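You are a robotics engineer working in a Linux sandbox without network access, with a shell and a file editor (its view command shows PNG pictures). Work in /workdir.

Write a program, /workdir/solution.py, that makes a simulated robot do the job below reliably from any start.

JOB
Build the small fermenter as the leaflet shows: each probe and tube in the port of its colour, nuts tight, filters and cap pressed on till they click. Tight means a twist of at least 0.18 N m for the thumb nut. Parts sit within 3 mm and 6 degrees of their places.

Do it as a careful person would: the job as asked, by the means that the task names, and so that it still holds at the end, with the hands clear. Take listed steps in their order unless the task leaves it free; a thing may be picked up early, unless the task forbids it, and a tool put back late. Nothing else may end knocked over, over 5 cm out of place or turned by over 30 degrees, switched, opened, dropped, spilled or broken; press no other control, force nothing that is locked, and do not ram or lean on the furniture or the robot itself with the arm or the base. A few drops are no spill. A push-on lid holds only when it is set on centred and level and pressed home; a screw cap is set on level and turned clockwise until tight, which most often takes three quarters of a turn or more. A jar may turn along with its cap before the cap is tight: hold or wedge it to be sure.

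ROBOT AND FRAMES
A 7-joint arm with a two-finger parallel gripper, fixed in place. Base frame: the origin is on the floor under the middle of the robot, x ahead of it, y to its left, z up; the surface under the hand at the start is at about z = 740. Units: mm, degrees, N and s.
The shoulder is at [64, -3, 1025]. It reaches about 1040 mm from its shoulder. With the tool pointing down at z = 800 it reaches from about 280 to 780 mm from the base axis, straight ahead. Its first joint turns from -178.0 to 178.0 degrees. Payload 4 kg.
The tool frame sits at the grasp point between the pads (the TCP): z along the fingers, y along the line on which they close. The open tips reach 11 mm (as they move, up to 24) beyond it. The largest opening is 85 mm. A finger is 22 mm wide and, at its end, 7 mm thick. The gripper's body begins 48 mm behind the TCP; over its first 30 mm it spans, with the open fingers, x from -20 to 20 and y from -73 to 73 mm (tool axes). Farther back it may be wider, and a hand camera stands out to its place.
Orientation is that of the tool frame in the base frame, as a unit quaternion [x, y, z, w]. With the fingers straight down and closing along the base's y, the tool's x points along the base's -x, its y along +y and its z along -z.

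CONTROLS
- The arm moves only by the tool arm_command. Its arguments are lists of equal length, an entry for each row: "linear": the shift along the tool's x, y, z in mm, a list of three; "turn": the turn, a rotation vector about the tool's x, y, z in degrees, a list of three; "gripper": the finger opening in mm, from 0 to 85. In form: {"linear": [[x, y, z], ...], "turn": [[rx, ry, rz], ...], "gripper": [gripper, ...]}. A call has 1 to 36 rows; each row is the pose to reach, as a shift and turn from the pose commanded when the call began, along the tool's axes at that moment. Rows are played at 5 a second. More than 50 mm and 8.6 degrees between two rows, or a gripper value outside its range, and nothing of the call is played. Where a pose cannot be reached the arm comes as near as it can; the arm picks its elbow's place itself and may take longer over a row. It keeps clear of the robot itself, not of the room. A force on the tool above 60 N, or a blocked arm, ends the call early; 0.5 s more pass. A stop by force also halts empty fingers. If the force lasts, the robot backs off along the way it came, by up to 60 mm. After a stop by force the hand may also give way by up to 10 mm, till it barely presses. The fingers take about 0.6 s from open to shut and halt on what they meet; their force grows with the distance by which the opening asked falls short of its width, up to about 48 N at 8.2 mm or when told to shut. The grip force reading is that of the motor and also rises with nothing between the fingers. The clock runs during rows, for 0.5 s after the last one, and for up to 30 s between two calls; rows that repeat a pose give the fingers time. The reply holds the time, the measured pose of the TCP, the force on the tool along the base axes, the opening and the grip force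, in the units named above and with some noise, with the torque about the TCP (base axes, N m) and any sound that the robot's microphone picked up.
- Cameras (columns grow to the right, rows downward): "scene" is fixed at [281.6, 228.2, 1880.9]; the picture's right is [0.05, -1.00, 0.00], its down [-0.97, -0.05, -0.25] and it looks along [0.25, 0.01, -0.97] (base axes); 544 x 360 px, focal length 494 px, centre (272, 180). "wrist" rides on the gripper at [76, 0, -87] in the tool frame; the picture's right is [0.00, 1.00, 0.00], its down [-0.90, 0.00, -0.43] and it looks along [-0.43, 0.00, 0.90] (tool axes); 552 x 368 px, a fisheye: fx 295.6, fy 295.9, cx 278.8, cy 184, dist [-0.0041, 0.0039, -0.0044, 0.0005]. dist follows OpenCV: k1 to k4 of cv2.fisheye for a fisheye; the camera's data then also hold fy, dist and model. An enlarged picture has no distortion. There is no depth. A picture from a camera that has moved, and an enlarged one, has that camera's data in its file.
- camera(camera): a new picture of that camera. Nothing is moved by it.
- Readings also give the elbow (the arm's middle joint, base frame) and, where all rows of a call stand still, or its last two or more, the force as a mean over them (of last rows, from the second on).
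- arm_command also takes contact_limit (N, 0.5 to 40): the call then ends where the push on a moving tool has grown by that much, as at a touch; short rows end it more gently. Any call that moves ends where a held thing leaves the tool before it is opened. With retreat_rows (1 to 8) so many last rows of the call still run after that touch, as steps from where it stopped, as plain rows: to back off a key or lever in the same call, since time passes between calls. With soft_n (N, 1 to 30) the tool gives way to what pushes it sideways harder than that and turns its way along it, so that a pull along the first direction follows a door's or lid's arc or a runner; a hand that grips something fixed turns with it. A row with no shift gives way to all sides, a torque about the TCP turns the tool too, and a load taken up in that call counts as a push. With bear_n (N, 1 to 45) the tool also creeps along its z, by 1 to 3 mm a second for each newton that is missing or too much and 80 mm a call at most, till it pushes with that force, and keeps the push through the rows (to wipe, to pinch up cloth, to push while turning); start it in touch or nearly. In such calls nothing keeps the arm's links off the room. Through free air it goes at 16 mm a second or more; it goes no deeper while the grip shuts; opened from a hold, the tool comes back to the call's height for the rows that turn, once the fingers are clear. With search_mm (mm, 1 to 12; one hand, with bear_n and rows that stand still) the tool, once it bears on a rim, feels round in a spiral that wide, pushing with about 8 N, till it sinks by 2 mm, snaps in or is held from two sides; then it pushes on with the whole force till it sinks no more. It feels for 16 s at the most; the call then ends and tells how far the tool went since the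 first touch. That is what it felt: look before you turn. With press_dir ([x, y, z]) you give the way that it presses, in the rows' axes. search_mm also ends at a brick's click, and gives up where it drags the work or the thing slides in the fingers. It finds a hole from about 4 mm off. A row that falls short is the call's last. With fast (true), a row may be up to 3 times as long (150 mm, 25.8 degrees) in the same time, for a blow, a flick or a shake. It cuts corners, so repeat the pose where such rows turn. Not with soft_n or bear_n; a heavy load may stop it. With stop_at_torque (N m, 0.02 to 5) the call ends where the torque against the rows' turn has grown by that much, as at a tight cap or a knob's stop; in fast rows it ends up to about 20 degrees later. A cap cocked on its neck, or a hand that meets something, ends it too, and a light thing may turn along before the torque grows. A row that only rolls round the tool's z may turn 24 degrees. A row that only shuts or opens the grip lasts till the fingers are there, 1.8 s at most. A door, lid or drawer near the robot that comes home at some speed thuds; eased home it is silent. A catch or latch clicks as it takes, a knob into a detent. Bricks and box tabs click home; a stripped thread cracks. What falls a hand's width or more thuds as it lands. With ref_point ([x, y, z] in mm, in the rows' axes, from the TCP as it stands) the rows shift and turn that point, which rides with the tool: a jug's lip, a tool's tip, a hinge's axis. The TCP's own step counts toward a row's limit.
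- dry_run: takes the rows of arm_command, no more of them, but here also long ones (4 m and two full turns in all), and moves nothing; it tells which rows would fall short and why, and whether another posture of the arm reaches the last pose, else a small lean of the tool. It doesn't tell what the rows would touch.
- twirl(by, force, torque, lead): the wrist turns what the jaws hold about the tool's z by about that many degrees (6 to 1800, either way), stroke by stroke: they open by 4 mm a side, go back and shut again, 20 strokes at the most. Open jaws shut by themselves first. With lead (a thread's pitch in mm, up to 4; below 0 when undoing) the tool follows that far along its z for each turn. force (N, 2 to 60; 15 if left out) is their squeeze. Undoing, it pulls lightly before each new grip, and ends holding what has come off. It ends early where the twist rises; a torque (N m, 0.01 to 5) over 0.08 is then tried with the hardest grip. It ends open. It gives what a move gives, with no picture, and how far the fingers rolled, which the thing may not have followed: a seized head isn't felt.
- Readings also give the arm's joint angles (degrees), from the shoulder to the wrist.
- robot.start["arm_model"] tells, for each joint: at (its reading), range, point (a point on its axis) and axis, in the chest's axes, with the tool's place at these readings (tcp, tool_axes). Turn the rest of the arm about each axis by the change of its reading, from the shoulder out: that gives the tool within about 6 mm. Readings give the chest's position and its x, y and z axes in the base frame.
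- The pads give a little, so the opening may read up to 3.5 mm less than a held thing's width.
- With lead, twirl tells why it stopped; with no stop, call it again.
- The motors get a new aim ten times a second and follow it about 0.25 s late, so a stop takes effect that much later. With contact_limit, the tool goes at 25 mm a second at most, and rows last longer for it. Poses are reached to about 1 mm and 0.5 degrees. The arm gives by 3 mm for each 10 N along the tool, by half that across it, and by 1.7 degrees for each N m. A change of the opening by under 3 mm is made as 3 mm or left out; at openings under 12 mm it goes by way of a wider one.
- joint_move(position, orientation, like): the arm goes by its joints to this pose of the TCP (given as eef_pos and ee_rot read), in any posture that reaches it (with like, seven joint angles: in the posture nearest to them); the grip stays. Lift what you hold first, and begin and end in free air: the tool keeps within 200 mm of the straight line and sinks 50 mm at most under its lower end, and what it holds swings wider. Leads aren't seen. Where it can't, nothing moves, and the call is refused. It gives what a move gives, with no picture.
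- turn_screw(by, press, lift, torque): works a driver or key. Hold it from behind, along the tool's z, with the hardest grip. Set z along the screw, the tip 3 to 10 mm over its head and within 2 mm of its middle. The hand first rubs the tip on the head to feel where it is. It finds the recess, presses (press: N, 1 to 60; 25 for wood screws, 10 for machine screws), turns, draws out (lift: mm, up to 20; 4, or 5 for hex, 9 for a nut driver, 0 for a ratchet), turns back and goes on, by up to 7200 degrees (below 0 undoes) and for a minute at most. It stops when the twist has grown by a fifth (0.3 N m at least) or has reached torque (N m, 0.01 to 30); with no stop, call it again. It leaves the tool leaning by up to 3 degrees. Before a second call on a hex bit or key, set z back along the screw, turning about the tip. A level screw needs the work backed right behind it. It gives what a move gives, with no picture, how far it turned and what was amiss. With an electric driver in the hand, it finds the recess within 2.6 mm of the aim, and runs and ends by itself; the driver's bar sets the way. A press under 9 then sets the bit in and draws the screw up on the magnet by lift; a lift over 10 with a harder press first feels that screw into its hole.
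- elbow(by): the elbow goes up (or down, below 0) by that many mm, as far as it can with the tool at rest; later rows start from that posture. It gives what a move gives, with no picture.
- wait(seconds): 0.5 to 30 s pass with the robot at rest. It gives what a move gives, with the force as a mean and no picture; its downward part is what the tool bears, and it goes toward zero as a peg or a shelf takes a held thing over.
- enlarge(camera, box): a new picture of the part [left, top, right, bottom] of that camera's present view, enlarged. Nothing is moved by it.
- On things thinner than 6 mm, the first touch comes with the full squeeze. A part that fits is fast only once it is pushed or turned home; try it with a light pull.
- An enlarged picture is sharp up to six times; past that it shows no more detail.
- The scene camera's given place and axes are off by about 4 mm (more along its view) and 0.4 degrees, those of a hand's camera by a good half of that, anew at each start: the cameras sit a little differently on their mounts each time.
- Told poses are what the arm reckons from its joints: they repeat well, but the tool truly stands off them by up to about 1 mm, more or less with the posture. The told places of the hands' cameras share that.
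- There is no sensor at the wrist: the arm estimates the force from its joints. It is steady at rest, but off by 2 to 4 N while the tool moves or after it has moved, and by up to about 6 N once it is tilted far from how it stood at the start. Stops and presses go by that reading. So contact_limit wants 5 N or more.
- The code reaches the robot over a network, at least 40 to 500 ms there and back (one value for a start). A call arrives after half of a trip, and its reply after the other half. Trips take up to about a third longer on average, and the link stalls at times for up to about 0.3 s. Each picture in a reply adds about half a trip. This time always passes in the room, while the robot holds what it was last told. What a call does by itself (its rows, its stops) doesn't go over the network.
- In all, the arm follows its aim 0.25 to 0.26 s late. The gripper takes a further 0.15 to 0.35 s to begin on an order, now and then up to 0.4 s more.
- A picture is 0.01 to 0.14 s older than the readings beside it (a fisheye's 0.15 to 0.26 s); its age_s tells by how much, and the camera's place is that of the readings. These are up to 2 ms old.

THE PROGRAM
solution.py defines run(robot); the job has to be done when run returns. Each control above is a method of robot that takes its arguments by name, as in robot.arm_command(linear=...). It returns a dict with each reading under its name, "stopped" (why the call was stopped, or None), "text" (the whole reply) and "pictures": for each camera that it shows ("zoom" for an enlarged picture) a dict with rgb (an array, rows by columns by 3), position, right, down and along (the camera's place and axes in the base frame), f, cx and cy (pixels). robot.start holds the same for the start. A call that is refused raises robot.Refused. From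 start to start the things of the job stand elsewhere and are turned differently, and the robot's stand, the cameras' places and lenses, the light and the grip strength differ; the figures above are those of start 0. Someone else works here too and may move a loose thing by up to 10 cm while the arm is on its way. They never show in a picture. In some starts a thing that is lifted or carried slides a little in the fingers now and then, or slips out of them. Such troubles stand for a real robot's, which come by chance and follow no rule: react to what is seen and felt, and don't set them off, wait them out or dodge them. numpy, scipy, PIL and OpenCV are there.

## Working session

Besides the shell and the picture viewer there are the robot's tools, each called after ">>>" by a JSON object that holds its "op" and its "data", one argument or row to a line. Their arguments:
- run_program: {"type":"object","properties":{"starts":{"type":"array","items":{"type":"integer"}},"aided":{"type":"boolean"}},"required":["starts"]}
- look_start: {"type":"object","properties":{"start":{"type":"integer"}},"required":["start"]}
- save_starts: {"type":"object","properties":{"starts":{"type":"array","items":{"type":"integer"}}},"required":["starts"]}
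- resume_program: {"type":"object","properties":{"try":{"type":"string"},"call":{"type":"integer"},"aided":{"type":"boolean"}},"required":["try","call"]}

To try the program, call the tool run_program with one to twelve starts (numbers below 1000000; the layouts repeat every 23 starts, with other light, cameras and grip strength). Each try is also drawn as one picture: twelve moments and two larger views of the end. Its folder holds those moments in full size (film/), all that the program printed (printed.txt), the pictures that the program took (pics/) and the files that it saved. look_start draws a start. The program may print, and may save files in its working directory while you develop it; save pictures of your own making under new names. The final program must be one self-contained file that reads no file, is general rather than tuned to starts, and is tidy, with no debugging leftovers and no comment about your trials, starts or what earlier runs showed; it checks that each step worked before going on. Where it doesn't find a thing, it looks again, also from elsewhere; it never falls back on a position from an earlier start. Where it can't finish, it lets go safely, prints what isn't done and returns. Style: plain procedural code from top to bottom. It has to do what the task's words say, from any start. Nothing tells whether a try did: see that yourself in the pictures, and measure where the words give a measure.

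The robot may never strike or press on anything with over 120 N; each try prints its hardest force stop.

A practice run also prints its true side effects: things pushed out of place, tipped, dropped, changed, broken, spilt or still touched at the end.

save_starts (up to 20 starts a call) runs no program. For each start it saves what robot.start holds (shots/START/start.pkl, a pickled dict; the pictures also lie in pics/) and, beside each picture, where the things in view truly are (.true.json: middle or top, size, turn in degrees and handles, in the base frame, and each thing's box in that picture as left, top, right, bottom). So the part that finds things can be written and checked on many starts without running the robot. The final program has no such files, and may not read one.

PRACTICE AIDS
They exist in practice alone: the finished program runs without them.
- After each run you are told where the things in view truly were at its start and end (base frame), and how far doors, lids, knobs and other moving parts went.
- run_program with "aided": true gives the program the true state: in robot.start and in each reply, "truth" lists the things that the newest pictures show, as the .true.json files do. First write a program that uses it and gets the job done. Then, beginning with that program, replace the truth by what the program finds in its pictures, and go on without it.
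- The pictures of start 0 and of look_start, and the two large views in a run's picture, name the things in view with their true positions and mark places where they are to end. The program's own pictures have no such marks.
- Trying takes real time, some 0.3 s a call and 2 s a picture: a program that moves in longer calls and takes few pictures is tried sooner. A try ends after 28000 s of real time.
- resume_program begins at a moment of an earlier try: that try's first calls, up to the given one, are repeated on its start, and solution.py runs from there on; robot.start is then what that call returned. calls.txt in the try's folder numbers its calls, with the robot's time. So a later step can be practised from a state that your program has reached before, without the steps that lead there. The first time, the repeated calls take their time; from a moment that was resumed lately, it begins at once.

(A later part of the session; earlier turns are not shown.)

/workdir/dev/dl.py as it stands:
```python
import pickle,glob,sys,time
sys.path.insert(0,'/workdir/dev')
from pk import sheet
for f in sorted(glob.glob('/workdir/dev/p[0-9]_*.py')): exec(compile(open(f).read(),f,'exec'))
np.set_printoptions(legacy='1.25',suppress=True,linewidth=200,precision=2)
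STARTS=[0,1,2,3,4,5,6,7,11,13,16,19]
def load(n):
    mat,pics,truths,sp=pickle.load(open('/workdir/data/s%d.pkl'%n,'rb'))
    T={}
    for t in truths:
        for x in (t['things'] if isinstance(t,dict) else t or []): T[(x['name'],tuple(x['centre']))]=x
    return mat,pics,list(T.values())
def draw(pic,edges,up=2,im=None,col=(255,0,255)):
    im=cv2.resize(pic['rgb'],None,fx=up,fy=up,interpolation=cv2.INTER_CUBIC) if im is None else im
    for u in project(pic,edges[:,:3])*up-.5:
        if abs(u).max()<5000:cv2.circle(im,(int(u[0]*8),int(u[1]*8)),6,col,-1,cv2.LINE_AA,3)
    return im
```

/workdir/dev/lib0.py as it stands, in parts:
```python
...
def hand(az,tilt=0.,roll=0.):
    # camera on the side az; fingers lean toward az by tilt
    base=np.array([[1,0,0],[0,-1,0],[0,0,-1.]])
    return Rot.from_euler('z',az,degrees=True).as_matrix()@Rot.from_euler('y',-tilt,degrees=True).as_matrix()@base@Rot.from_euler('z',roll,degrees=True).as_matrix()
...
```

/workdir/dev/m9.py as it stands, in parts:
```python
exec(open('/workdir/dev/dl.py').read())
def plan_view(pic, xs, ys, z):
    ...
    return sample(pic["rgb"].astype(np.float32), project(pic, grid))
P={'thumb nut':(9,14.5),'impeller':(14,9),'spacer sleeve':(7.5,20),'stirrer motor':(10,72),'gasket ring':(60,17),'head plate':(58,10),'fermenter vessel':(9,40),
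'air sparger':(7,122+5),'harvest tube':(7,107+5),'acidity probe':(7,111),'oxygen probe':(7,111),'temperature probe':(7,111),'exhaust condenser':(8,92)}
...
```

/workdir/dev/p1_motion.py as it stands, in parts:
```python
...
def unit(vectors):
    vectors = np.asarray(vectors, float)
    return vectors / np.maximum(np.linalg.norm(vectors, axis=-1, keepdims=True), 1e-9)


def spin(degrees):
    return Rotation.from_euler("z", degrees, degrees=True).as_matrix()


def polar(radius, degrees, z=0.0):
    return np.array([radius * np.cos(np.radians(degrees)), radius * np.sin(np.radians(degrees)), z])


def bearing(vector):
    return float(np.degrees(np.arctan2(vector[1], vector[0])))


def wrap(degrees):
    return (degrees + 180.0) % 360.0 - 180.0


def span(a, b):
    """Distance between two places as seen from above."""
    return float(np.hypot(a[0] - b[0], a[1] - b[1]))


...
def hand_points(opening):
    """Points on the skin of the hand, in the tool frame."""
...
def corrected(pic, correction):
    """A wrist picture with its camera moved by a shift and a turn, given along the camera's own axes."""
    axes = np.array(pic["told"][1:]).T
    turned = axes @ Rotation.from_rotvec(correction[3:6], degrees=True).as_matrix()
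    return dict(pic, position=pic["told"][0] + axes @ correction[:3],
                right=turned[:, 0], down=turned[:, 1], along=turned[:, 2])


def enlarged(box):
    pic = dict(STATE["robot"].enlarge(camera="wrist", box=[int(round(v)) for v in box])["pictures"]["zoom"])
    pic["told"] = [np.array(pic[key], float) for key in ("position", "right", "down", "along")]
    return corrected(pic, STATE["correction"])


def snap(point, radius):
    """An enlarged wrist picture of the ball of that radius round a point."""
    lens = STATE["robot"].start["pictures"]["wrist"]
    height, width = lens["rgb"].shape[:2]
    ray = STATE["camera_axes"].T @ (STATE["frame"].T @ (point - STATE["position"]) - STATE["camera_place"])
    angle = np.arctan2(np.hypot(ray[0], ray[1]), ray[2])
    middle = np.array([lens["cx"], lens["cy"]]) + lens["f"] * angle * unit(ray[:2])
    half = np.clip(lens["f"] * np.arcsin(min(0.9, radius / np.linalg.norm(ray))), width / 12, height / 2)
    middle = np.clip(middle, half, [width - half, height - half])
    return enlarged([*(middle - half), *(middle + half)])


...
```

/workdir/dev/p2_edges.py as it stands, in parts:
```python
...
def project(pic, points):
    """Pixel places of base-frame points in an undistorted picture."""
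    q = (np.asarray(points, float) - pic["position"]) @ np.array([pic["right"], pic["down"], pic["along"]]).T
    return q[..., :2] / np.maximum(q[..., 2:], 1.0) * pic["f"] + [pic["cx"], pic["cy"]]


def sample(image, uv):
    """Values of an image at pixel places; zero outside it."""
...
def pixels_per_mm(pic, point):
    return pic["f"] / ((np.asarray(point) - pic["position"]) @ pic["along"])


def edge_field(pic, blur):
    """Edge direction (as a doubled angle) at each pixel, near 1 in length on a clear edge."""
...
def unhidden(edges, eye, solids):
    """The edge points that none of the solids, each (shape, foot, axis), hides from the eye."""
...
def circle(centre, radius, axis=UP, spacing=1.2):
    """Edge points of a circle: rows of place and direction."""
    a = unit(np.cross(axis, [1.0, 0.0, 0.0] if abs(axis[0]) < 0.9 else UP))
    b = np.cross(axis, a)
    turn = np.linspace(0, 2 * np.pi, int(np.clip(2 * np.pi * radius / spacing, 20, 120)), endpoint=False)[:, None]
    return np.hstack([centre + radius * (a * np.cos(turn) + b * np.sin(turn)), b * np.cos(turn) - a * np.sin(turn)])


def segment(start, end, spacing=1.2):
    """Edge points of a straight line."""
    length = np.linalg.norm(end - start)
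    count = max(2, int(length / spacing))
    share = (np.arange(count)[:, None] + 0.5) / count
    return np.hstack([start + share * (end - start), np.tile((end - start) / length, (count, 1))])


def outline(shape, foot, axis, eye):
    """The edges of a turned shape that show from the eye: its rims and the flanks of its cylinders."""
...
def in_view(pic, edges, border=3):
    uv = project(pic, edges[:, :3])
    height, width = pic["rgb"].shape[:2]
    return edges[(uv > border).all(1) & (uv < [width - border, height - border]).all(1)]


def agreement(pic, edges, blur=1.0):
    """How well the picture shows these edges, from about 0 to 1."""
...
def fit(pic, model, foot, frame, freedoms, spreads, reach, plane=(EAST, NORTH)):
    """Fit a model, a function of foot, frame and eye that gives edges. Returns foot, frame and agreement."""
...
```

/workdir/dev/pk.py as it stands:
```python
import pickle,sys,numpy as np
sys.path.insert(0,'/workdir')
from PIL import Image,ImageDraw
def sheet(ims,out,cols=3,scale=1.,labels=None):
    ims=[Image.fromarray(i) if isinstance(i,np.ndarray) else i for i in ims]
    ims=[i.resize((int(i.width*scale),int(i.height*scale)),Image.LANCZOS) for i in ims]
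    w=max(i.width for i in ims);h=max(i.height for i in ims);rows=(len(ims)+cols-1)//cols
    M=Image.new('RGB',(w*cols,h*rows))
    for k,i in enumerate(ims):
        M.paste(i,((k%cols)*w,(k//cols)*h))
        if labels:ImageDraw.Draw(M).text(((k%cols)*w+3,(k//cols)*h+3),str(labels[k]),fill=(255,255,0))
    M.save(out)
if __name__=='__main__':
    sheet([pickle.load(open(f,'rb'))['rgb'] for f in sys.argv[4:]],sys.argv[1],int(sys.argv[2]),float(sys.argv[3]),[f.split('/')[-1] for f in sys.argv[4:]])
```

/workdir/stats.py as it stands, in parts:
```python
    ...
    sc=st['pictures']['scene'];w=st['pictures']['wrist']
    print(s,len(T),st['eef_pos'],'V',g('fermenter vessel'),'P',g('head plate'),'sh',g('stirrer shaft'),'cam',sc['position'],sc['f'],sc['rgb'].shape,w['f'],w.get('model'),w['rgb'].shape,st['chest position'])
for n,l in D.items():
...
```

```bash
cd /workdir && cat > dev/p0_head.py <<'E'
"""Builds the small fermenter in the order of its leaflet. Units: mm, degrees, N."""
import functools
import itertools

import cv2
import numpy as np
from scipy.optimize import least_squares
from scipy.spatial.transform import Rotation

EAST, NORTH, UP = np.eye(3)
LEVEL = np.eye(3)
TABLE = 740.0

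SHOULDER = np.array([60.0, 0.0, 1025.0])
UPPER_ARM, FOREARM, HAND_LENGTH = 420.8, 314.4, 309.5
LONGEST_STRETCH = 722.0
STAND_HEIGHT, SIDE_ROOM = 310.0, 100.0

# Ranges of log lightness, log red/green and log blue/green, once the mat has set the white balance.
MAT_TINT = np.array([-0.19, 0.0, -0.17])
COLOURS = {
    "mat": [(-1.0, 0.3), (-0.26, -0.12), (-0.23, -0.11)],
    "metal": [(-1.3, 0.8), (-0.07, 0.05), (-0.08, 0.10)],
    "white": [(-0.2, 0.8), (-0.06, 0.05), (-0.08, 0.10)],
    "black": [(-2.0, -0.3), (-0.07, 0.07), (-0.10, 0.08)],
    "tan": [(-0.6, 0.5), (0.06, 0.18), (-0.25, -0.10)],
    "red": [(-1.5, 0.2), (0.35, 1.5), (-0.3, 0.1)],
    "green": [(-1.5, -0.2), (-1.0, -0.26), (-0.7, -0.22)],
    "yellow": [(-1.2, 0.3), (0.0, 0.3), (-1.4, -0.35)],
    "purple": [(-1.5, 0.1), (0.08, 0.6), (0.2, 0.9)],
    "blue": [(-1.5, 0.3), (-0.7, -0.05), (0.15, 0.9)],
}

# Parts are turned shapes, given as (radius, height over the foot): the outer profile, the bore and the rims that
# show as edges. A patch is (inner radius, outer radius, height, colour) of a face seen from above.
PROBE = dict(outer=[(6, 0), (6, 74), (9, 74), (9, 106), (5, 106), (5, 112)],
             rims=[(9, 74), (9, 106), (5, 106), (4.5, 112)])
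SHAPES = {
    "vessel": dict(outer=[(85, 0), (85, 12), (11, 12), (11, 39.3)], rims=[(84.25, 12), (11, 39.3), (7.1, 40), (4.1, 37)],
                   patch=(70, 82, 12, "metal")),
    "plate": dict(outer=[(83, 0), (83, 10), (15, 10), (15, 32)], rims=[(83, 9), (14.5, 32), (5, 32)],
                  patch=(52, 62, 10, "tan")),
    "gasket": dict(outer=[(67, 0), (67, 5)], bore=[(52, 0), (52, 5)], rims=[(67, 5), (52, 5)],
                   patch=(54, 65, 5, "red")),
    "motor": dict(outer=[(19, 0), (19, 72)], rims=[(16.5, 72), (19, 66), (19, 24), (19, 0)],
                  patch=(0, 14, 72, "metal")),
    "impeller": dict(outer=[(9, 0), (9, 7), (17, 7), (17, 9), (9, 9), (9, 18)], bore=[(4.5, 0), (4.5, 16), (6.5, 18)],
                     rims=[(17, 9), (9, 18), (6.5, 18), (4.5, 16)], patch=(7, 16, 11, "metal")),
    "nut": dict(outer=[(13, 0), (13, 14.5)], bore=[(4.2, 0), (4.2, 14), (4.6, 14.5)],
                rims=[(12.8, 14.5), (4.6, 14.5), (13, 0)], patch=(6, 11.5, 14.5, "black")),
    "white filter": dict(outer=[(8.5, 0), (8.5, 10), (16, 10), (16, 19), (3, 19), (3, 27)],
                         rims=[(16, 19), (16, 10), (3, 27)], patch=(4, 14, 19, "white")),
    "blue filter": dict(outer=[(8.5, 0), (8.5, 10), (13, 10), (13, 19), (3, 19), (3, 27)],
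                        rims=[(13, 19), (13, 10), (3, 27)], patch=(6, 11.5, 19, "blue")),
    "sleeve": dict(outer=[(9, 0), (9, 20)], bore=[(4.5, 0), (4.5, 18), (6.5, 20)],
                   rims=[(9, 20), (6.5, 20), (4.5, 18), (9, 0)], patch=(6.5, 8.2, 20, "white")),
    "cap": dict(outer=[(8.5, 0), (8.5, 17), (6.5, 19)], rims=[(8.5, 17), (6.5, 19), (8.5, 0)],
                patch=(0, 8, 14, "green")),
    "shaft": dict(outer=[(4, 0), (4, 132.5), (2.5, 134)], rims=[(4, 132.5), (2.5, 134)]),
    "purple probe": dict(PROBE, patch=(0, 8, 92, "purple")),
    "yellow probe": dict(PROBE, patch=(0, 8, 92, "yellow")),
    "red probe": dict(PROBE, patch=(0, 8, 92, "red")),
    "condenser": dict(outer=[(6, 0), (6, 29), (11.5, 29), (11.5, 39), (10.8, 39), (10.8, 78), (11.5, 78), (11.5, 86),
                             (3, 86), (3, 95)], rims=[(11.5, 29), (11.5, 39), (11.5, 78), (11.5, 86), (3, 95)],
                      patch=(0, 10, 84, "black")),
    "harvest tube": dict(outer=[(3, 0), (3, 65), (6, 65), (6, 83), (9, 83), (9, 107), (3, 107), (3, 116)],
                         rims=[(9, 83), (9, 107), (3, 116)], patch=(0, 8, 97, "green")),
    "sparger": dict(outer=[(3, 0), (3, 80), (6, 80), (6, 98), (9, 98), (9, 122), (3, 122), (3, 131)],
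                    rims=[(9, 98), (9, 122), (3, 131)], patch=(0, 8, 112, "blue")),
}
LOOSE = {"plate": 1, "vessel": 1, "gasket": 1, "motor": 1, "impeller": 2, "nut": 3, "white filter": 1,
         "blue filter": 1, "sleeve": 1, "cap": 1}
# Holes of the rack, as (away from the front row, along the rows) from the shaft's hole.
RACK = {"shaft": (0, 0), "harvest tube": (0, 48), "condenser": (0, -48), "sparger": (48, 72), "red probe": (48, 24),
        "yellow probe": (48, -24), "purple probe": (48, -72)}
RACK_FLOOR, RACK_TOP, GASKET_STAND = 5.0, 35.0, 12.0
# Angles round the plate, from its triangle.
PORTS = {"red probe": 0, "harvest tube": 60, "yellow probe": 120, "condenser": 180, "purple probe": 240, "sparger": 300}
STUDS = (50, 180, 310)
PORT_CIRCLE, STUD_CIRCLE = 37.0, 72.0

STATE = {}


E
cat > dev/p3_find.py <<'E'
# ---------------------------------------------------------------- finding things from afar

def height_of(kind):
    return SHAPES[kind]["outer"][-1][1]


def radius_of(kind):
    return 22.0 if kind == "impeller" else max(r for r, _ in SHAPES[kind]["outer"])


def floor_of(kind):
    """The height at which a part's foot stands before it is fitted."""
    return TABLE + (RACK_FLOOR if kind in RACK else GASKET_STAND if kind == "gasket" else 0.0)


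def colour_match(rgb, colour):
    """From 0 to 1: how well pixel values fit a named colour."""
    light = np.log(np.asarray(rgb, np.float32) + 10.0) - STATE["white"]
    tint = np.stack([light.mean(-1), light[..., 0] - light[..., 1], light[..., 2] - light[..., 1]], -1)
    low, high = np.array(COLOURS[colour], np.float32).T
    excess = (tint - np.clip(tint, low, high)) / np.float32([0.2, 0.04, 0.04])
    return np.exp(-(excess ** 2).sum(-1))


def grid_pixels(pic, xs, ys, z):
    return project(pic, np.stack(np.meshgrid(xs, ys, [z], indexing="ij"), -1)[:, :, 0])


def find_mat(pic):
    """Take the white balance and the edges of the mat from a wide picture."""
    xs, ys = np.arange(100, 1000, 4.0), np.arange(-700, 1100, 4.0)
    plan = sample(pic["rgb"], grid_pixels(pic, xs, ys, TABLE))
    middle = plan[(xs > 350) & (xs < 650)][:, (ys > 0) & (ys < 500)].reshape(-1, 3)
    STATE["white"] = (np.median(np.log(middle + 10.0), axis=0) - MAT_TINT).astype(np.float32)
    green = cv2.morphologyEx((colour_match(plan, "mat") > 0.4).astype(np.uint8), cv2.MORPH_OPEN, np.ones((5, 5)))
    _, labels, stats, _ = cv2.connectedComponentsWithStats(green)
    i, j = np.nonzero(labels == 1 + np.argmax(stats[1:, cv2.CC_STAT_AREA]))
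    STATE["mat"] = (*np.percentile(xs[i], [0.2, 99.8]), *np.percentile(ys[j], [0.2, 99.8]))


def fingers_mask(pic):
    """1 where a wrist picture, taken with the hand open, shows the room, and 0 where it shows the hand."""
    if "room" not in pic:
        pic["room"] = np.ones(pic["rgb"].shape[:2], np.float32)
        axes = np.array(pic["told"][1:]).T @ STATE["camera_axes"].T
        points = hand_points(85)
        points = points[(points[:, 2] > -62) & (points[:, 0] < 30)] - STATE["camera_place"]
        for uv in project(pic, pic["told"][0] + points @ axes.T):
            if np.abs(uv).max() < 1e4:
                cv2.circle(pic["room"], (int(uv[0]), int(uv[1])), int(pic["f"] / 25), 0.0, -1)
    return pic["room"]


def ring_kernels(inner, outer, step):
    """A ring of unit weight, plain and times the doubled angle of its normal."""
    reach = int(outer / step) + 2
    x, y = np.meshgrid(*[np.arange(-reach, reach + 1) * step] * 2)
    r = np.hypot(x, y) + 1e-6
    ring = np.clip(1 - np.abs(r - np.clip(r, inner, outer)) / step, 0, 1)
    ring /= ring.sum()
    return [k.astype(np.float32) for k in (ring, ring * (x * x - y * y) / r ** 2, ring * 2 * x * y / r ** 2)]


def likeness_map(pic, kind, xs, ys):
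    """For each place of a grid: how much a picture looks like that part standing there; NaN where it can't tell."""
    step, shape = xs[1] - xs[0], SHAPES[kind]
    inner, outer, z, colour = shape["patch"]
    uv = grid_pixels(pic, xs, ys, floor_of(kind) + z)
    room, patch = sample(fingers_mask(pic), uv), ring_kernels(inner, outer, step)[0]
    seen = cv2.filter2D(room, -1, patch, borderType=cv2.BORDER_CONSTANT)
    score = cv2.filter2D(room * colour_match(sample(pic["rgb"], uv), colour), -1, patch,
                         borderType=cv2.BORDER_CONSTANT) / np.maximum(seen, 0.1)
    if kind not in RACK:
        rims, edges = [(r, h) for r, h in shape["rims"] if h >= min(z, 9) - 3][:4], 0.0
        rims = [(r, h) for r, h in rims if h >= z - 6]
        for r, h in rims:
            field = edge_field(dict(rgb=sample(pic["rgb"], grid_pixels(pic, xs, ys, floor_of(kind) + h))), 1.0)
            kernels = ring_kernels(r, r, step)
            edges += r ** 0.5 * sum(cv2.filter2D(field[..., i], -1, kernels[i + 1]) for i in range(2))
        score = np.sqrt(np.maximum(score, 0)) * edges / sum(r ** 0.5 for r, _ in rims)
    return np.where(seen > (0.6 if outer > 30 else 0.95), score, np.nan)


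def pooled_map(pics, kind, xs, ys):
    """The likeness of a part at each place, from the two pictures that show it best."""
    maps = np.full((len(pics) + 1, len(xs), len(ys)), -1.0, np.float32)
    for index, pic in enumerate(pics):
        coarse = sample(fingers_mask(pic), grid_pixels(pic, xs[::10], ys[::10], floor_of(kind) + height_of(kind))) > 0
        if coarse.any():
            i, j = (slice(max(0, 10 * k.min() - 10), 10 * k.max() + 10) for k in np.nonzero(coarse))
            likeness = np.nan_to_num(likeness_map(pic, kind, xs[i], ys[j]), nan=-1.0)
            maps[index, i, j] = cv2.dilate(likeness.astype(np.float32), np.ones((3, 3))) if len(pics) > 1 else likeness
    second, best = np.sort(maps, axis=0)[-2:]
    return np.where(second > -1, 0.65 * best + 0.35 * second, 0.9 * best)


def find_rack(pics):
    """Place and bearing of the rack, from the colours of the heads that stand in it, and the likeness found."""
    near, far, right, left = STATE["mat"]
    xs, ys = np.arange(near, far + 120, 2.0), np.arange(right - 80, left + 80, 2.0)
    maps = {kind: pooled_map(pics, kind, xs, ys).clip(0, 1) for kind in RACK if "patch" in SHAPES[kind]}
    best = (0.0, None, None)
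    for yaw in range(-180, 180, 2):
        total = 0.0
        for kind, likeness in maps.items():
            offset = spin(yaw)[:2, :2] @ RACK[kind] / 2.0
            total = total + np.roll(likeness, -np.round(offset).astype(int), axis=(0, 1)) / len(maps)
        i, j = np.unravel_index(np.argmax(total), total.shape)
        if total[i, j] > best[0]:
            best = (float(total[i, j]), np.array([xs[i], ys[j], TABLE + RACK_FLOOR]), yaw)
    return best


def candidates(pics, kind, box, taken, count):
    """The likeliest places of a part within a box (near, far, right, left), away from the circles already taken."""
    xs, ys = np.arange(box[0] - 70, box[1] + 70, 1.0), np.arange(box[2] - 70, box[3] + 70, 1.0)
    likeness = pooled_map(pics, kind, xs, ys)
    likeness[(xs < box[0]) | (xs > box[1])] = likeness[:, (ys < box[2]) | (ys > box[3])] = -1.0
    found, taken = [], list(taken)
    for _ in range(count):
        for x, y, radius in taken:
            cv2.circle(likeness, (int(y - ys[0]), int(x - xs[0])), int(radius + 0.6 * radius_of(kind)), -1.0, -1)
        i, j = np.unravel_index(np.argmax(likeness), likeness.shape)
        found.append((float(likeness[i, j]), np.array([xs[i], ys[j], floor_of(kind)])))
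        taken = [(xs[i], ys[j], radius_of(kind))]
    return found


E
cat > dev/m10.py <<'E'
exec(open('/workdir/dev/dl.py').read())
NM={'plate':'head plate','vessel':'fermenter vessel','gasket':'gasket ring','motor':'stirrer motor','impeller':'impeller','nut':'thumb nut','sleeve':'spacer sleeve'}
rows=[]
for n in [int(a) for a in sys.argv[1:]] or STARTS:
    mat,pics,T=load(n);t0=time.time()
    STATE['camera_place']=np.array([75.65,0,-87.87]);STATE['camera_axes']=np.array([[0,1,0],[-.9028,0,-.4302],[-.4302,0,.9028]]).T
    find_mat(pics[0]);mat=STATE['mat'];pics=pics[1:]
    s,foot,yaw=find_rack(pics);t=[t for t in T if t['name']=='stirrer shaft'][0]
    out='%2d %s rack %.2f e%.0f/%.0f|'%(n,np.round([mat[1]-mat[0],mat[3]-mat[2]]),s,span(foot,t['centre']),yaw-t['yaw']-90)
    taken=[(*(foot+spin(yaw)@[24,u,0])[:2],45) for u in(-60,-20,20,60)]
    row=[]
    for kind,cnt in LOOSE.items():
        c=candidates(pics,kind,(mat[0]-10,mat[1]+25,mat[2]-10,mat[3]+10),taken,cnt+1)
        out+=' '+kind[:3]
        for s,f in c[:cnt]:
            taken.append((f[0],f[1],radius_of(kind)))
            e=min([span(f,t['centre']) for t in T if t['name']==NM.get(kind)] or [0])
            out+=' %d'%(100*s)+('!%d'%e if e>4.5 and not(kind=='nut' and e>20) else '')
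            if kind in('nut','white filter','blue filter','cap'):
                best=min(pics,key=lambda p:np.linalg.norm(project(p,f)-[276,230]));row.append(cv2.getRectSubPix(best['rgb'],(60,60),tuple(project(best,f+[0,0,10]))))
        out+='(%d)'%(100*c[-1][0])
    rows.append(np.vstack(row));print(out,'%.0fs'%(time.time()-t0),flush=True)
cv2.imwrite('v/s.png',cv2.resize(np.hstack(rows),None,fx=1.5,fy=1.5)[...,::-1])
E
python dev/m10.py
```

```text
 0 [ 540. 1100.] rack 0.90 e2/0| pla 70(3) ves 51(9) gas 74(3) mot 58(37) imp 49 45(34) nut 73 70 68(19) whi 75(24) blu 83(37) sle 63(28) cap 53(18) 16s
 1 [ 536. 1092.] rack 0.87 e2/-3| pla 56(4) ves 60(7) gas 68(3) mot 63(32) imp 47 43!98(43) nut 70 69 68(47) whi 35(26) blu 82(14) sle 59(22) cap 61(20) 16s
 2 [ 544. 1104.] rack 0.87 e2/0| pla 73(5) ves 56(10) gas 73(4) mot 56(48) imp 47 45(37) nut 67 67 66(26) whi 68(31) blu 84(35) sle 63(26) cap 60(26) 17s
 3 [ 536. 1092.] rack 0.86 e4/-2| pla 63(4) ves 62(8) gas 73(3) mot 64(42) imp 49 47(31) nut 74 70 66(19) whi 65(18) blu 80(28) sle 63(20) cap 55(27) 16s
 4 [ 536. 1100.] rack 0.89 e4/-1| pla 72(4) ves 64(10) gas 78(4) mot 64(42) imp 52 51(32) nut 71 69 68(19) whi 67(25) blu 76(35) sle 64(20) cap 60(21) 17s
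 5 [ 536. 1100.] rack 0.92 e4/-1| pla 75(4) ves 68(10) gas 82(3) mot 66(31) imp 48 48(35) nut 74 70 67(22) whi 66(24) blu 75(11) sle 65(24) cap 60(21) 17s
 6 [ 540. 1100.] rack 0.88 e2/-1| pla 78(4) ves 68(11) gas 77(3) mot 54!5(38) imp 52 49(33) nut 71 70 70(22) whi 75(24) blu 77(36) sle 52(22) cap 61(24) 17s
 7 [ 536. 1096.] rack 0.89 e1/0| pla 72(3) ves 53(7) gas 73(3) mot 67(41) imp 50 47(39) nut 72 69 65(16) whi 72(22) blu 75(38) sle 64(18) cap 60(30) 18s
11 [ 540. 1100.] rack 0.88 e1/-2| pla 76(4) ves 69(6) gas 81(3) mot 62(32) imp 48!5 43(36) nut 76 74 72(19) whi 71(26) blu 86(37) sle 64(21) cap 61(24) 17s
13 [ 536. 1092.] rack 0.90 e4/-3| pla 66(4) ves 62(8) gas 69(4) mot 54(34) imp 48 46(42) nut 75 72 72(19) whi 70(18) blu 79(19) sle 63(20) cap 60(22) 17s
16 [ 540. 1099.] rack 0.91 e1/-1| pla 73(3) ves 58(10) gas 76(3) mot 66(32) imp 51 50(39) nut 74 73 72(21) whi 71(23) blu 85(17) sle 65(20) cap 60(24) 17s
19 [ 540. 1104.] rack 0.92 e4/-2| pla 72!6(4) ves 54!5(7) gas 83!5(3) mot 57!5(37) imp 43!5 43!5(36) nut 66!5 62!5 61(19) whi 67(31) blu 74(36) sle 59!5(24) cap 57(27) 17s
```

View /workdir/v/s.png

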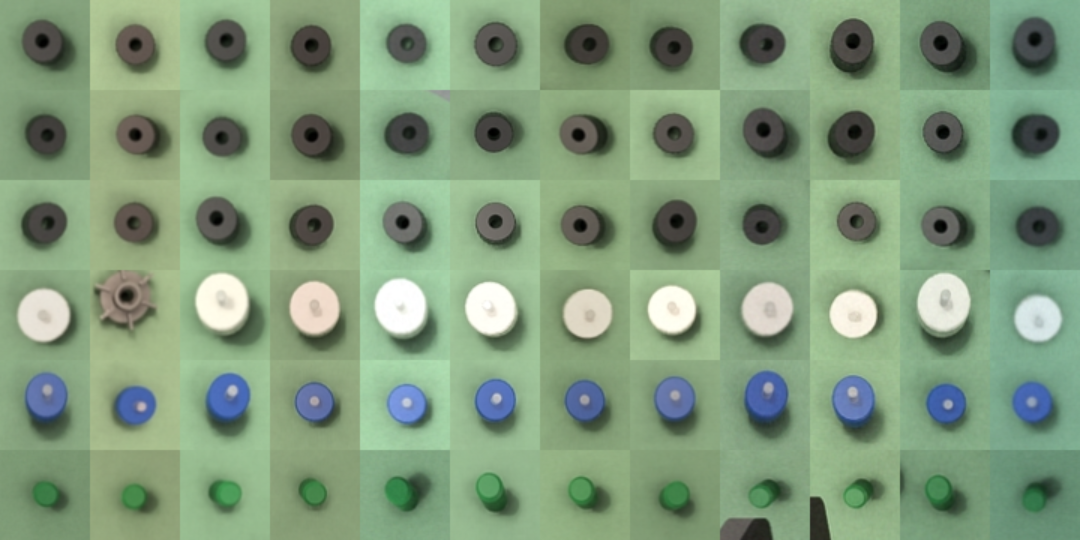

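```bash
cd /workdir && python - <<'E'
s=open('dev/p0_head.py').read()
a=s.index('LOOSE =');b=s.index('# Holes of the rack')
s=s[:a]+'''LOOSE = {"plate": 1, "vessel": 1, "gasket": 1, "blue filter": 1, "cap": 1, "white filter": 1, "nut": 3, "motor": 1,
         "impeller": 2, "sleeve": 1}
'''+s[b:]
open('dev/p0_head.py','w').write(s)
s=open('dev/p3_find.py').read()
s=s.replace('''        rims, edges = [(r, h) for r, h in shape["rims"] if h >= min(z, 9) - 3][:4], 0.0
        rims = [(r, h) for r, h in rims if h >= z - 6]
''','''        rims, edges = [(r, h) for r, h in shape["rims"] if h >= z - 6], 0.0
''')
open('dev/p3_find.py','w').write(s)
E
(python dev/m10.py 0 1 2 3 4 5 > /tmp/a.txt & python dev/m10.py 6 7 11 13 16 19 > /tmp/b.txt; wait); cat /tmp/a.txt /tmp/b.txt | cut -c30-
```

```text
/0| pla 70(3) ves 51(9) gas 74(3) blu 83(37) cap 53(18) whi 75(50) nut 73 70 68(50) mot 58(35) imp 49 45(24) sle 63(28) 17s
/-3| pla 56(4) ves 60(7) gas 68(3) blu 82(14) cap 61(20) whi 65(35) nut 70 69 68(47) mot 63(31) imp 47 43(26) sle 59(22) 18s
/0| pla 73(5) ves 56(10) gas 73(4) blu 84(35) cap 60(26) whi 68(42) nut 67 67 66(41) mot 56(48) imp 47 45(29) sle 63(26) 17s
/-2| pla 63(4) ves 62(8) gas 73(3) blu 80(28) cap 55(27) whi 65(35) nut 74 70 66(42) mot 64(30) imp 49 47(24) sle 63(20) 17s
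/-1| pla 72(4) ves 64(10) gas 78(4) blu 76(35) cap 60(21) whi 67(39) nut 71 69 68(43) mot 64(35) imp 52 51(29) sle 64(20) 17s
/-1| pla 75(4) ves 68(10) gas 82(3) blu 75(11) cap 60(21) whi 66(45) nut 74 70 67(41) mot 66(31) imp 48 48(28) sle 65(24) 17s
/-1| pla 78(4) ves 68(11) gas 77(3) blu 77(36) cap 61(24) whi 75(37) nut 71 70 70(40) mot 54!5(34) imp 52 49(32) sle 52(22) 17s
/0| pla 72(3) ves 53(7) gas 73(3) blu 75(38) cap 60(30) whi 72(39) nut 72 69 65(41) mot 67(28) imp 50 47(26) sle 64(18) 18s
/-2| pla 76(4) ves 69(6) gas 81(3) blu 86(37) cap 61(24) whi 71(26) nut 76 74 72(40) mot 62(32) imp 48!5 43(32) sle 64(21) 16s
/-3| pla 66(4) ves 62(8) gas 69(4) blu 79(19) cap 60(22) whi 70(29) nut 75 72 72(42) mot 54(34) imp 48 46(24) sle 63(20) 17s
/-1| pla 73(3) ves 58(10) gas 76(3) blu 85(17) cap 60(24) whi 71(36) nut 74 73 72(43) mot 66(32) imp 51 50(28) sle 65(20) 17s
/-2| pla 72!6(4) ves 54!5(7) gas 83!5(3) blu 74(36) cap 57(27) whi 67(45) nut 66!5 62!5 61(37) mot 57!5(37) imp 43!5 43!5(27) sle 59!5(24) 17s
```

```bash
cd /workdir
cat > dev/p4_close.py <<'E'
# ---------------------------------------------------------------- what stands where

def things(kind=None, where=("loose", "fitted")):
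    return [t for t in STATE["things"] if t["where"] in where and kind in (None, t["kind"])]


def the(kind):
    return things(kind, ("loose", "held", "fitted"))[0]


def at(thing, offset):
    """A place given in a thing's own axes; for the vessel and the plate, x points to the triangle."""
    return thing["foot"] + thing["frame"] @ np.asarray(offset, float)


def yaw_of(thing):
    return bearing(thing["frame"][:, 0])


def columns_of(thing):
    """Upright tubes that together hold a thing."""
    kind = thing["kind"]
    if kind == "vessel":
        tubes = [((0, 0, 12), 0, 85), ((0, 0, 40), 0, 11), ((0, 0, 105), 50, 66)]
        tubes += [(polar(STUD_CIRCLE, a, 136), 0, 4) for a in STUDS]
    elif kind == "gasket":
        tubes = [((0, 0, 5), 52, 67)]
    else:
        tubes = [((0, 0, 13), 0, 22)] if kind == "impeller" else []
        tubes += [(polar(PORT_CIRCLE, a, 16), 0, 12) for a in PORTS.values()] if kind == "plate" else []
        widest = 0
        for r, z in SHAPES[kind]["outer"][::-1]:
            if r > widest:
                tubes, widest = tubes + [((0, 0, z), 0, r)], r
    return [(*at(thing, top)[:2], inner, outer, at(thing, top)[2]) for top, inner, outer in tubes]


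def obstacles(but=None):
    return STATE["fixtures"] + [c for thing in things() if thing is not but for c in columns_of(thing)]


# ---------------------------------------------------------------- measuring things from near by

SLIDING = np.eye(6)[[0, 1]]
SLIDING_AND_TURNING = np.eye(6)[[0, 1, 5]]
KEYED = {"plate": 360, "vessel": 360, "impeller": 60}


def triangle(foot, frame, base, z):
    corners = [foot + frame @ corner for corner in ((base, 10, z), (base, -10, z), (base + 14, 0, z))]
    return np.vstack([segment(corners[i - 1], corners[i], 0.7) for i in range(3)])


def keyed_edges(kind, foot, frame):
    """The edges that tell how a thing is turned."""
    axis = frame[:, 2]
    if kind == "plate":
        edges = [circle(foot + frame @ polar(STUD_CIRCLE, a, 10), 4.7, axis, 0.7) for a in STUDS]
        edges += [circle(foot + frame @ polar(PORT_CIRCLE, a, 16), 8.5, axis, 2.0) for a in PORTS.values()]
        return np.vstack(edges + [triangle(foot, frame, 63.5, 10)])
    if kind == "vessel":
        edges = [circle(foot + frame @ polar(STUD_CIRCLE, a, z), r, axis, 0.7) for a in STUDS
                 for r, z in ((2.8, 136), (4, 134.8))]
        return np.vstack(edges + [triangle(foot, frame, 65.2, 12.2)])
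    return np.vstack([segment(foot + frame @ spin(a) @ (13, side, 13), foot + frame @ spin(a) @ (22, side, 13))
                      for a in range(0, 360, 60) for side in (-0.8, 0.8)])


def model_of(kind, pic, others=()):
    """The function that gives a part's edges as this picture would show them, with other things in the way."""
    solids = [(SHAPES[t["kind"]], t["foot"], t["frame"][:, 2]) for t in others]

    def model(foot, frame, eye):
        edges = outline(SHAPES[kind], foot, frame[:, 2], eye)
        if kind in KEYED:
            edges = np.vstack([edges, unhidden(keyed_edges(kind, foot, frame), eye, [(SHAPES[kind], foot, frame[:, 2])])])
        clear = unhidden(edges, eye, solids)
        if kind != pic["held"] or radius_of(kind) > 30:
            clear = clear[sample(fingers_mask(pic), project(pic, clear[:, :3])) > 0.5]
        return clear if len(clear) >= 10 else edges
    return model


def neighbours(thing, pic):
    """The things that may hide part of this one in a picture."""
    sight = unit(pic["position"] - thing["foot"])
    near = []
    for other in things(where=("loose", "held", "fitted")):
        offset = at(other, (0, 0, height_of(other["kind"]) / 2)) - thing["foot"]
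        if other is not thing and np.linalg.norm(np.cross(offset, sight)) < radius_of(thing["kind"]) + 100:
            near.append(other)
    return near


def colour_share(pic, kind, foot, frame):
    """How much of a part's face has the colour that it should have."""
    if "patch" not in SHAPES[kind]:
        return 1.0
    inner, outer, z, colour = SHAPES[kind]["patch"]
    points = np.vstack([circle(foot + z * frame[:, 2], r, frame[:, 2]) for r in np.linspace(inner, outer, 4)[1:]])
    points = in_view(pic, points)[:, :3]
    return float(colour_match(sample(pic["rgb"], project(pic, points)), colour).mean()) if len(points) else 0.0


def best_yaw(pic, kind, foot):
    blur = max(1.0, 1.2 * pixels_per_mm(pic, foot))
    return max(np.arange(0, KEYED[kind], 1.5), key=lambda a: agreement(pic, keyed_edges(kind, foot, spin(a)), blur))


def measure(thing, pic, reach, turned=False):
    """Fit a thing that stands upright at its known height. Returns its foot, its frame and the agreement."""
    kind, foot, frame = thing["kind"], thing["foot"], spin(yaw_of(thing))
    model = model_of(kind, pic, neighbours(thing, pic))
    if kind not in KEYED:
        return fit(pic, model, foot, frame, SLIDING, [5, 5], reach)
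    if turned:
        foot = fit(pic, lambda f, r, eye: outline(SHAPES[kind], f, UP, eye), foot, frame, SLIDING, [5, 5], reach)[0]
        frame, reach = spin(best_yaw(pic, kind, foot)), 3
    return fit(pic, model, foot, frame, SLIDING_AND_TURNING, [5, 5, 5], reach)


E
python - <<'E'
s=open('/workdir/dev/p3_find.py').read()
a=s.index('def fingers_mask');b=s.index('def ring_kernels')
s=s[:a]+'''def fingers_mask(pic):
    """1 where a wrist picture shows the room, and 0 where it shows the hand."""
    if "room" not in pic:
        pic["room"] = np.ones(pic["rgb"].shape[:2], np.float32)
        axes = np.array(pic["told"][1:]).T @ STATE["camera_axes"].T
        points = hand_points(pic["opening"])
        points = points[(points[:, 2] > -62) & (points[:, 0] < 30)] - STATE["camera_place"]
        for uv in project(pic, pic["told"][0] + points @ axes.T):
            if np.abs(uv).max() < 1e4:
                cv2.circle(pic["room"], (int(uv[0]), int(uv[1])), int(pic["f"] / 28), 0.0, -1)
    return pic["room"]


'''+s[b:]
open('/workdir/dev/p3_find.py','w').write(s)
s=open('/workdir/dev/p1_motion.py').read()
s=s.replace('''    return corrected(pic, STATE["correction"])
''','''    pic["opening"], pic["held"] = round(STATE["reading"]["opening"]), STATE["held"] and STATE["held"]["kind"]
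    return corrected(pic, STATE["correction"])
''')
open('/workdir/dev/p1_motion.py','w').write(s)
s=open('/workdir/dev/dl.py').read()
s=s.replace("    T={}\n","    T={}\n    for p in pics: p.update(opening=85,held=None)\n")
s+='''STATE['camera_place']=np.array([75.65,0,-87.87]);STATE['camera_axes']=np.array([[0,1,0],[-.9028,0,-.4302],[-.4302,0,.9028]]).T
'''
open('/workdir/dev/dl.py','w').write(s)
E
cat > dev/m11.py <<'E'
exec(open('/workdir/dev/dl.py').read())
NM={'plate':'head plate','vessel':'fermenter vessel','impeller':'impeller'}
STATE['things']=[]
for n in STARTS:
    mat,pics,T=load(n);find_mat(pics[0]);out='%2d'%n
    for kind in NM:
        for t in [t for t in T if t['name']==NM[kind]]:
            f=np.array([*t['centre'][:2],740.]);p=min(pics[1:],key=lambda p:np.linalg.norm(project(p,f)-[276,230]))
            t0=time.time();foot,F,s=measure(dict(kind=kind,foot=f+[3,-3,0],frame=LEVEL),p,10,True)
            out+=' %s e%.1f yaw%5.1f s%.2f c%.2f %.1fs|'%(kind[:3],span(foot,f),wrap(bearing(F[:,0])-t['yaw']+90) if kind!='impeller' else (bearing(F[:,0])-t['yaw']+30)%60-30,s,colour_share(p,kind,foot,F),time.time()-t0)
    print(out)
E
python dev/m11.py
```

```text
 0 pla e1.5 yaw -0.4 s0.74 c1.00 0.3s| ves e1.3 yaw  0.6 s0.52 c1.00 0.2s| imp e0.7 yaw  0.2 s0.48 c1.00 0.1s| imp e0.7 yaw -1.1 s0.41 c1.00 0.1s|
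 1 pla e2.4 yaw  0.5 s0.70 c1.00 0.3s| ves e3.2 yaw  0.4 s0.52 c1.00 0.2s| imp e0.9 yaw  1.0 s0.39 c0.95 0.1s| imp e2.4 yaw  0.4 s0.45 c1.00 0.1s|
 2 pla e0.7 yaw -0.3 s0.74 c1.00 0.3s| ves e2.0 yaw  0.8 s0.44 c1.00 0.2s| imp e2.6 yaw  0.3 s0.42 c0.99 0.1s| imp e2.4 yaw  0.1 s0.41 c1.00 0.1s|
 3 pla e1.6 yaw  0.1 s0.74 c1.00 0.3s| ves e1.7 yaw  0.3 s0.53 c1.00 0.2s| imp e2.3 yaw -0.2 s0.48 c0.99 0.1s| imp e1.2 yaw -0.7 s0.47 c1.00 0.1s|
 4 pla e1.2 yaw  0.2 s0.75 c1.00 0.3s| ves e1.5 yaw  0.5 s0.50 c1.00 0.2s| imp e1.5 yaw  0.1 s0.40 c1.00 0.1s| imp e1.5 yaw  0.3 s0.46 c1.00 0.1s|
 5 pla e2.6 yaw  0.4 s0.79 c1.00 0.3s| ves e3.1 yaw -0.1 s0.59 c1.00 0.2s| imp e1.7 yaw  0.4 s0.47 c1.00 0.1s| imp e3.0 yaw  0.3 s0.47 c1.00 0.0s|
 6 pla e2.9 yaw  0.3 s0.80 c1.00 0.3s| ves e4.0 yaw -0.0 s0.50 c0.99 0.2s| imp e2.2 yaw  0.7 s0.49 c1.00 0.1s| imp e2.5 yaw -0.2 s0.43 c1.00 0.1s|
 7 pla e2.0 yaw -0.4 s0.76 c1.00 0.3s| ves e2.3 yaw  0.1 s0.53 c0.99 0.2s| imp e2.2 yaw -1.1 s0.48 c1.00 0.1s| imp e2.2 yaw  0.5 s0.44 c0.99 0.1s|
11 pla e3.4 yaw -0.6 s0.78 c1.00 0.3s| ves e2.7 yaw -0.6 s0.56 c0.98 0.2s| imp e2.6 yaw  0.2 s0.40 c1.00 0.1s| imp e4.3 yaw  0.6 s0.41 c0.99 0.1s|
13 pla e0.9 yaw  0.4 s0.75 c1.00 0.3s| ves e1.9 yaw  0.1 s0.51 c1.00 0.2s| imp e1.0 yaw -0.0 s0.43 c0.97 0.1s| imp e0.6 yaw  0.7 s0.44 c0.99 0.0s|
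16 pla e0.8 yaw  0.4 s0.73 c1.00 0.3s| ves e1.3 yaw  0.1 s0.59 c0.99 0.2s| imp e2.0 yaw  0.2 s0.41 c0.94 0.1s| imp e1.3 yaw  0.5 s0.42 c1.00 0.1s|
19 pla e4.8 yaw  0.2 s0.72 c1.00 0.3s| ves e4.9 yaw  0.5 s0.48 c1.00 0.3s| imp e4.8 yaw  0.3 s0.40 c0.99 0.1s| imp e4.7 yaw -1.0 s0.40 c0.94 0.1s|
```

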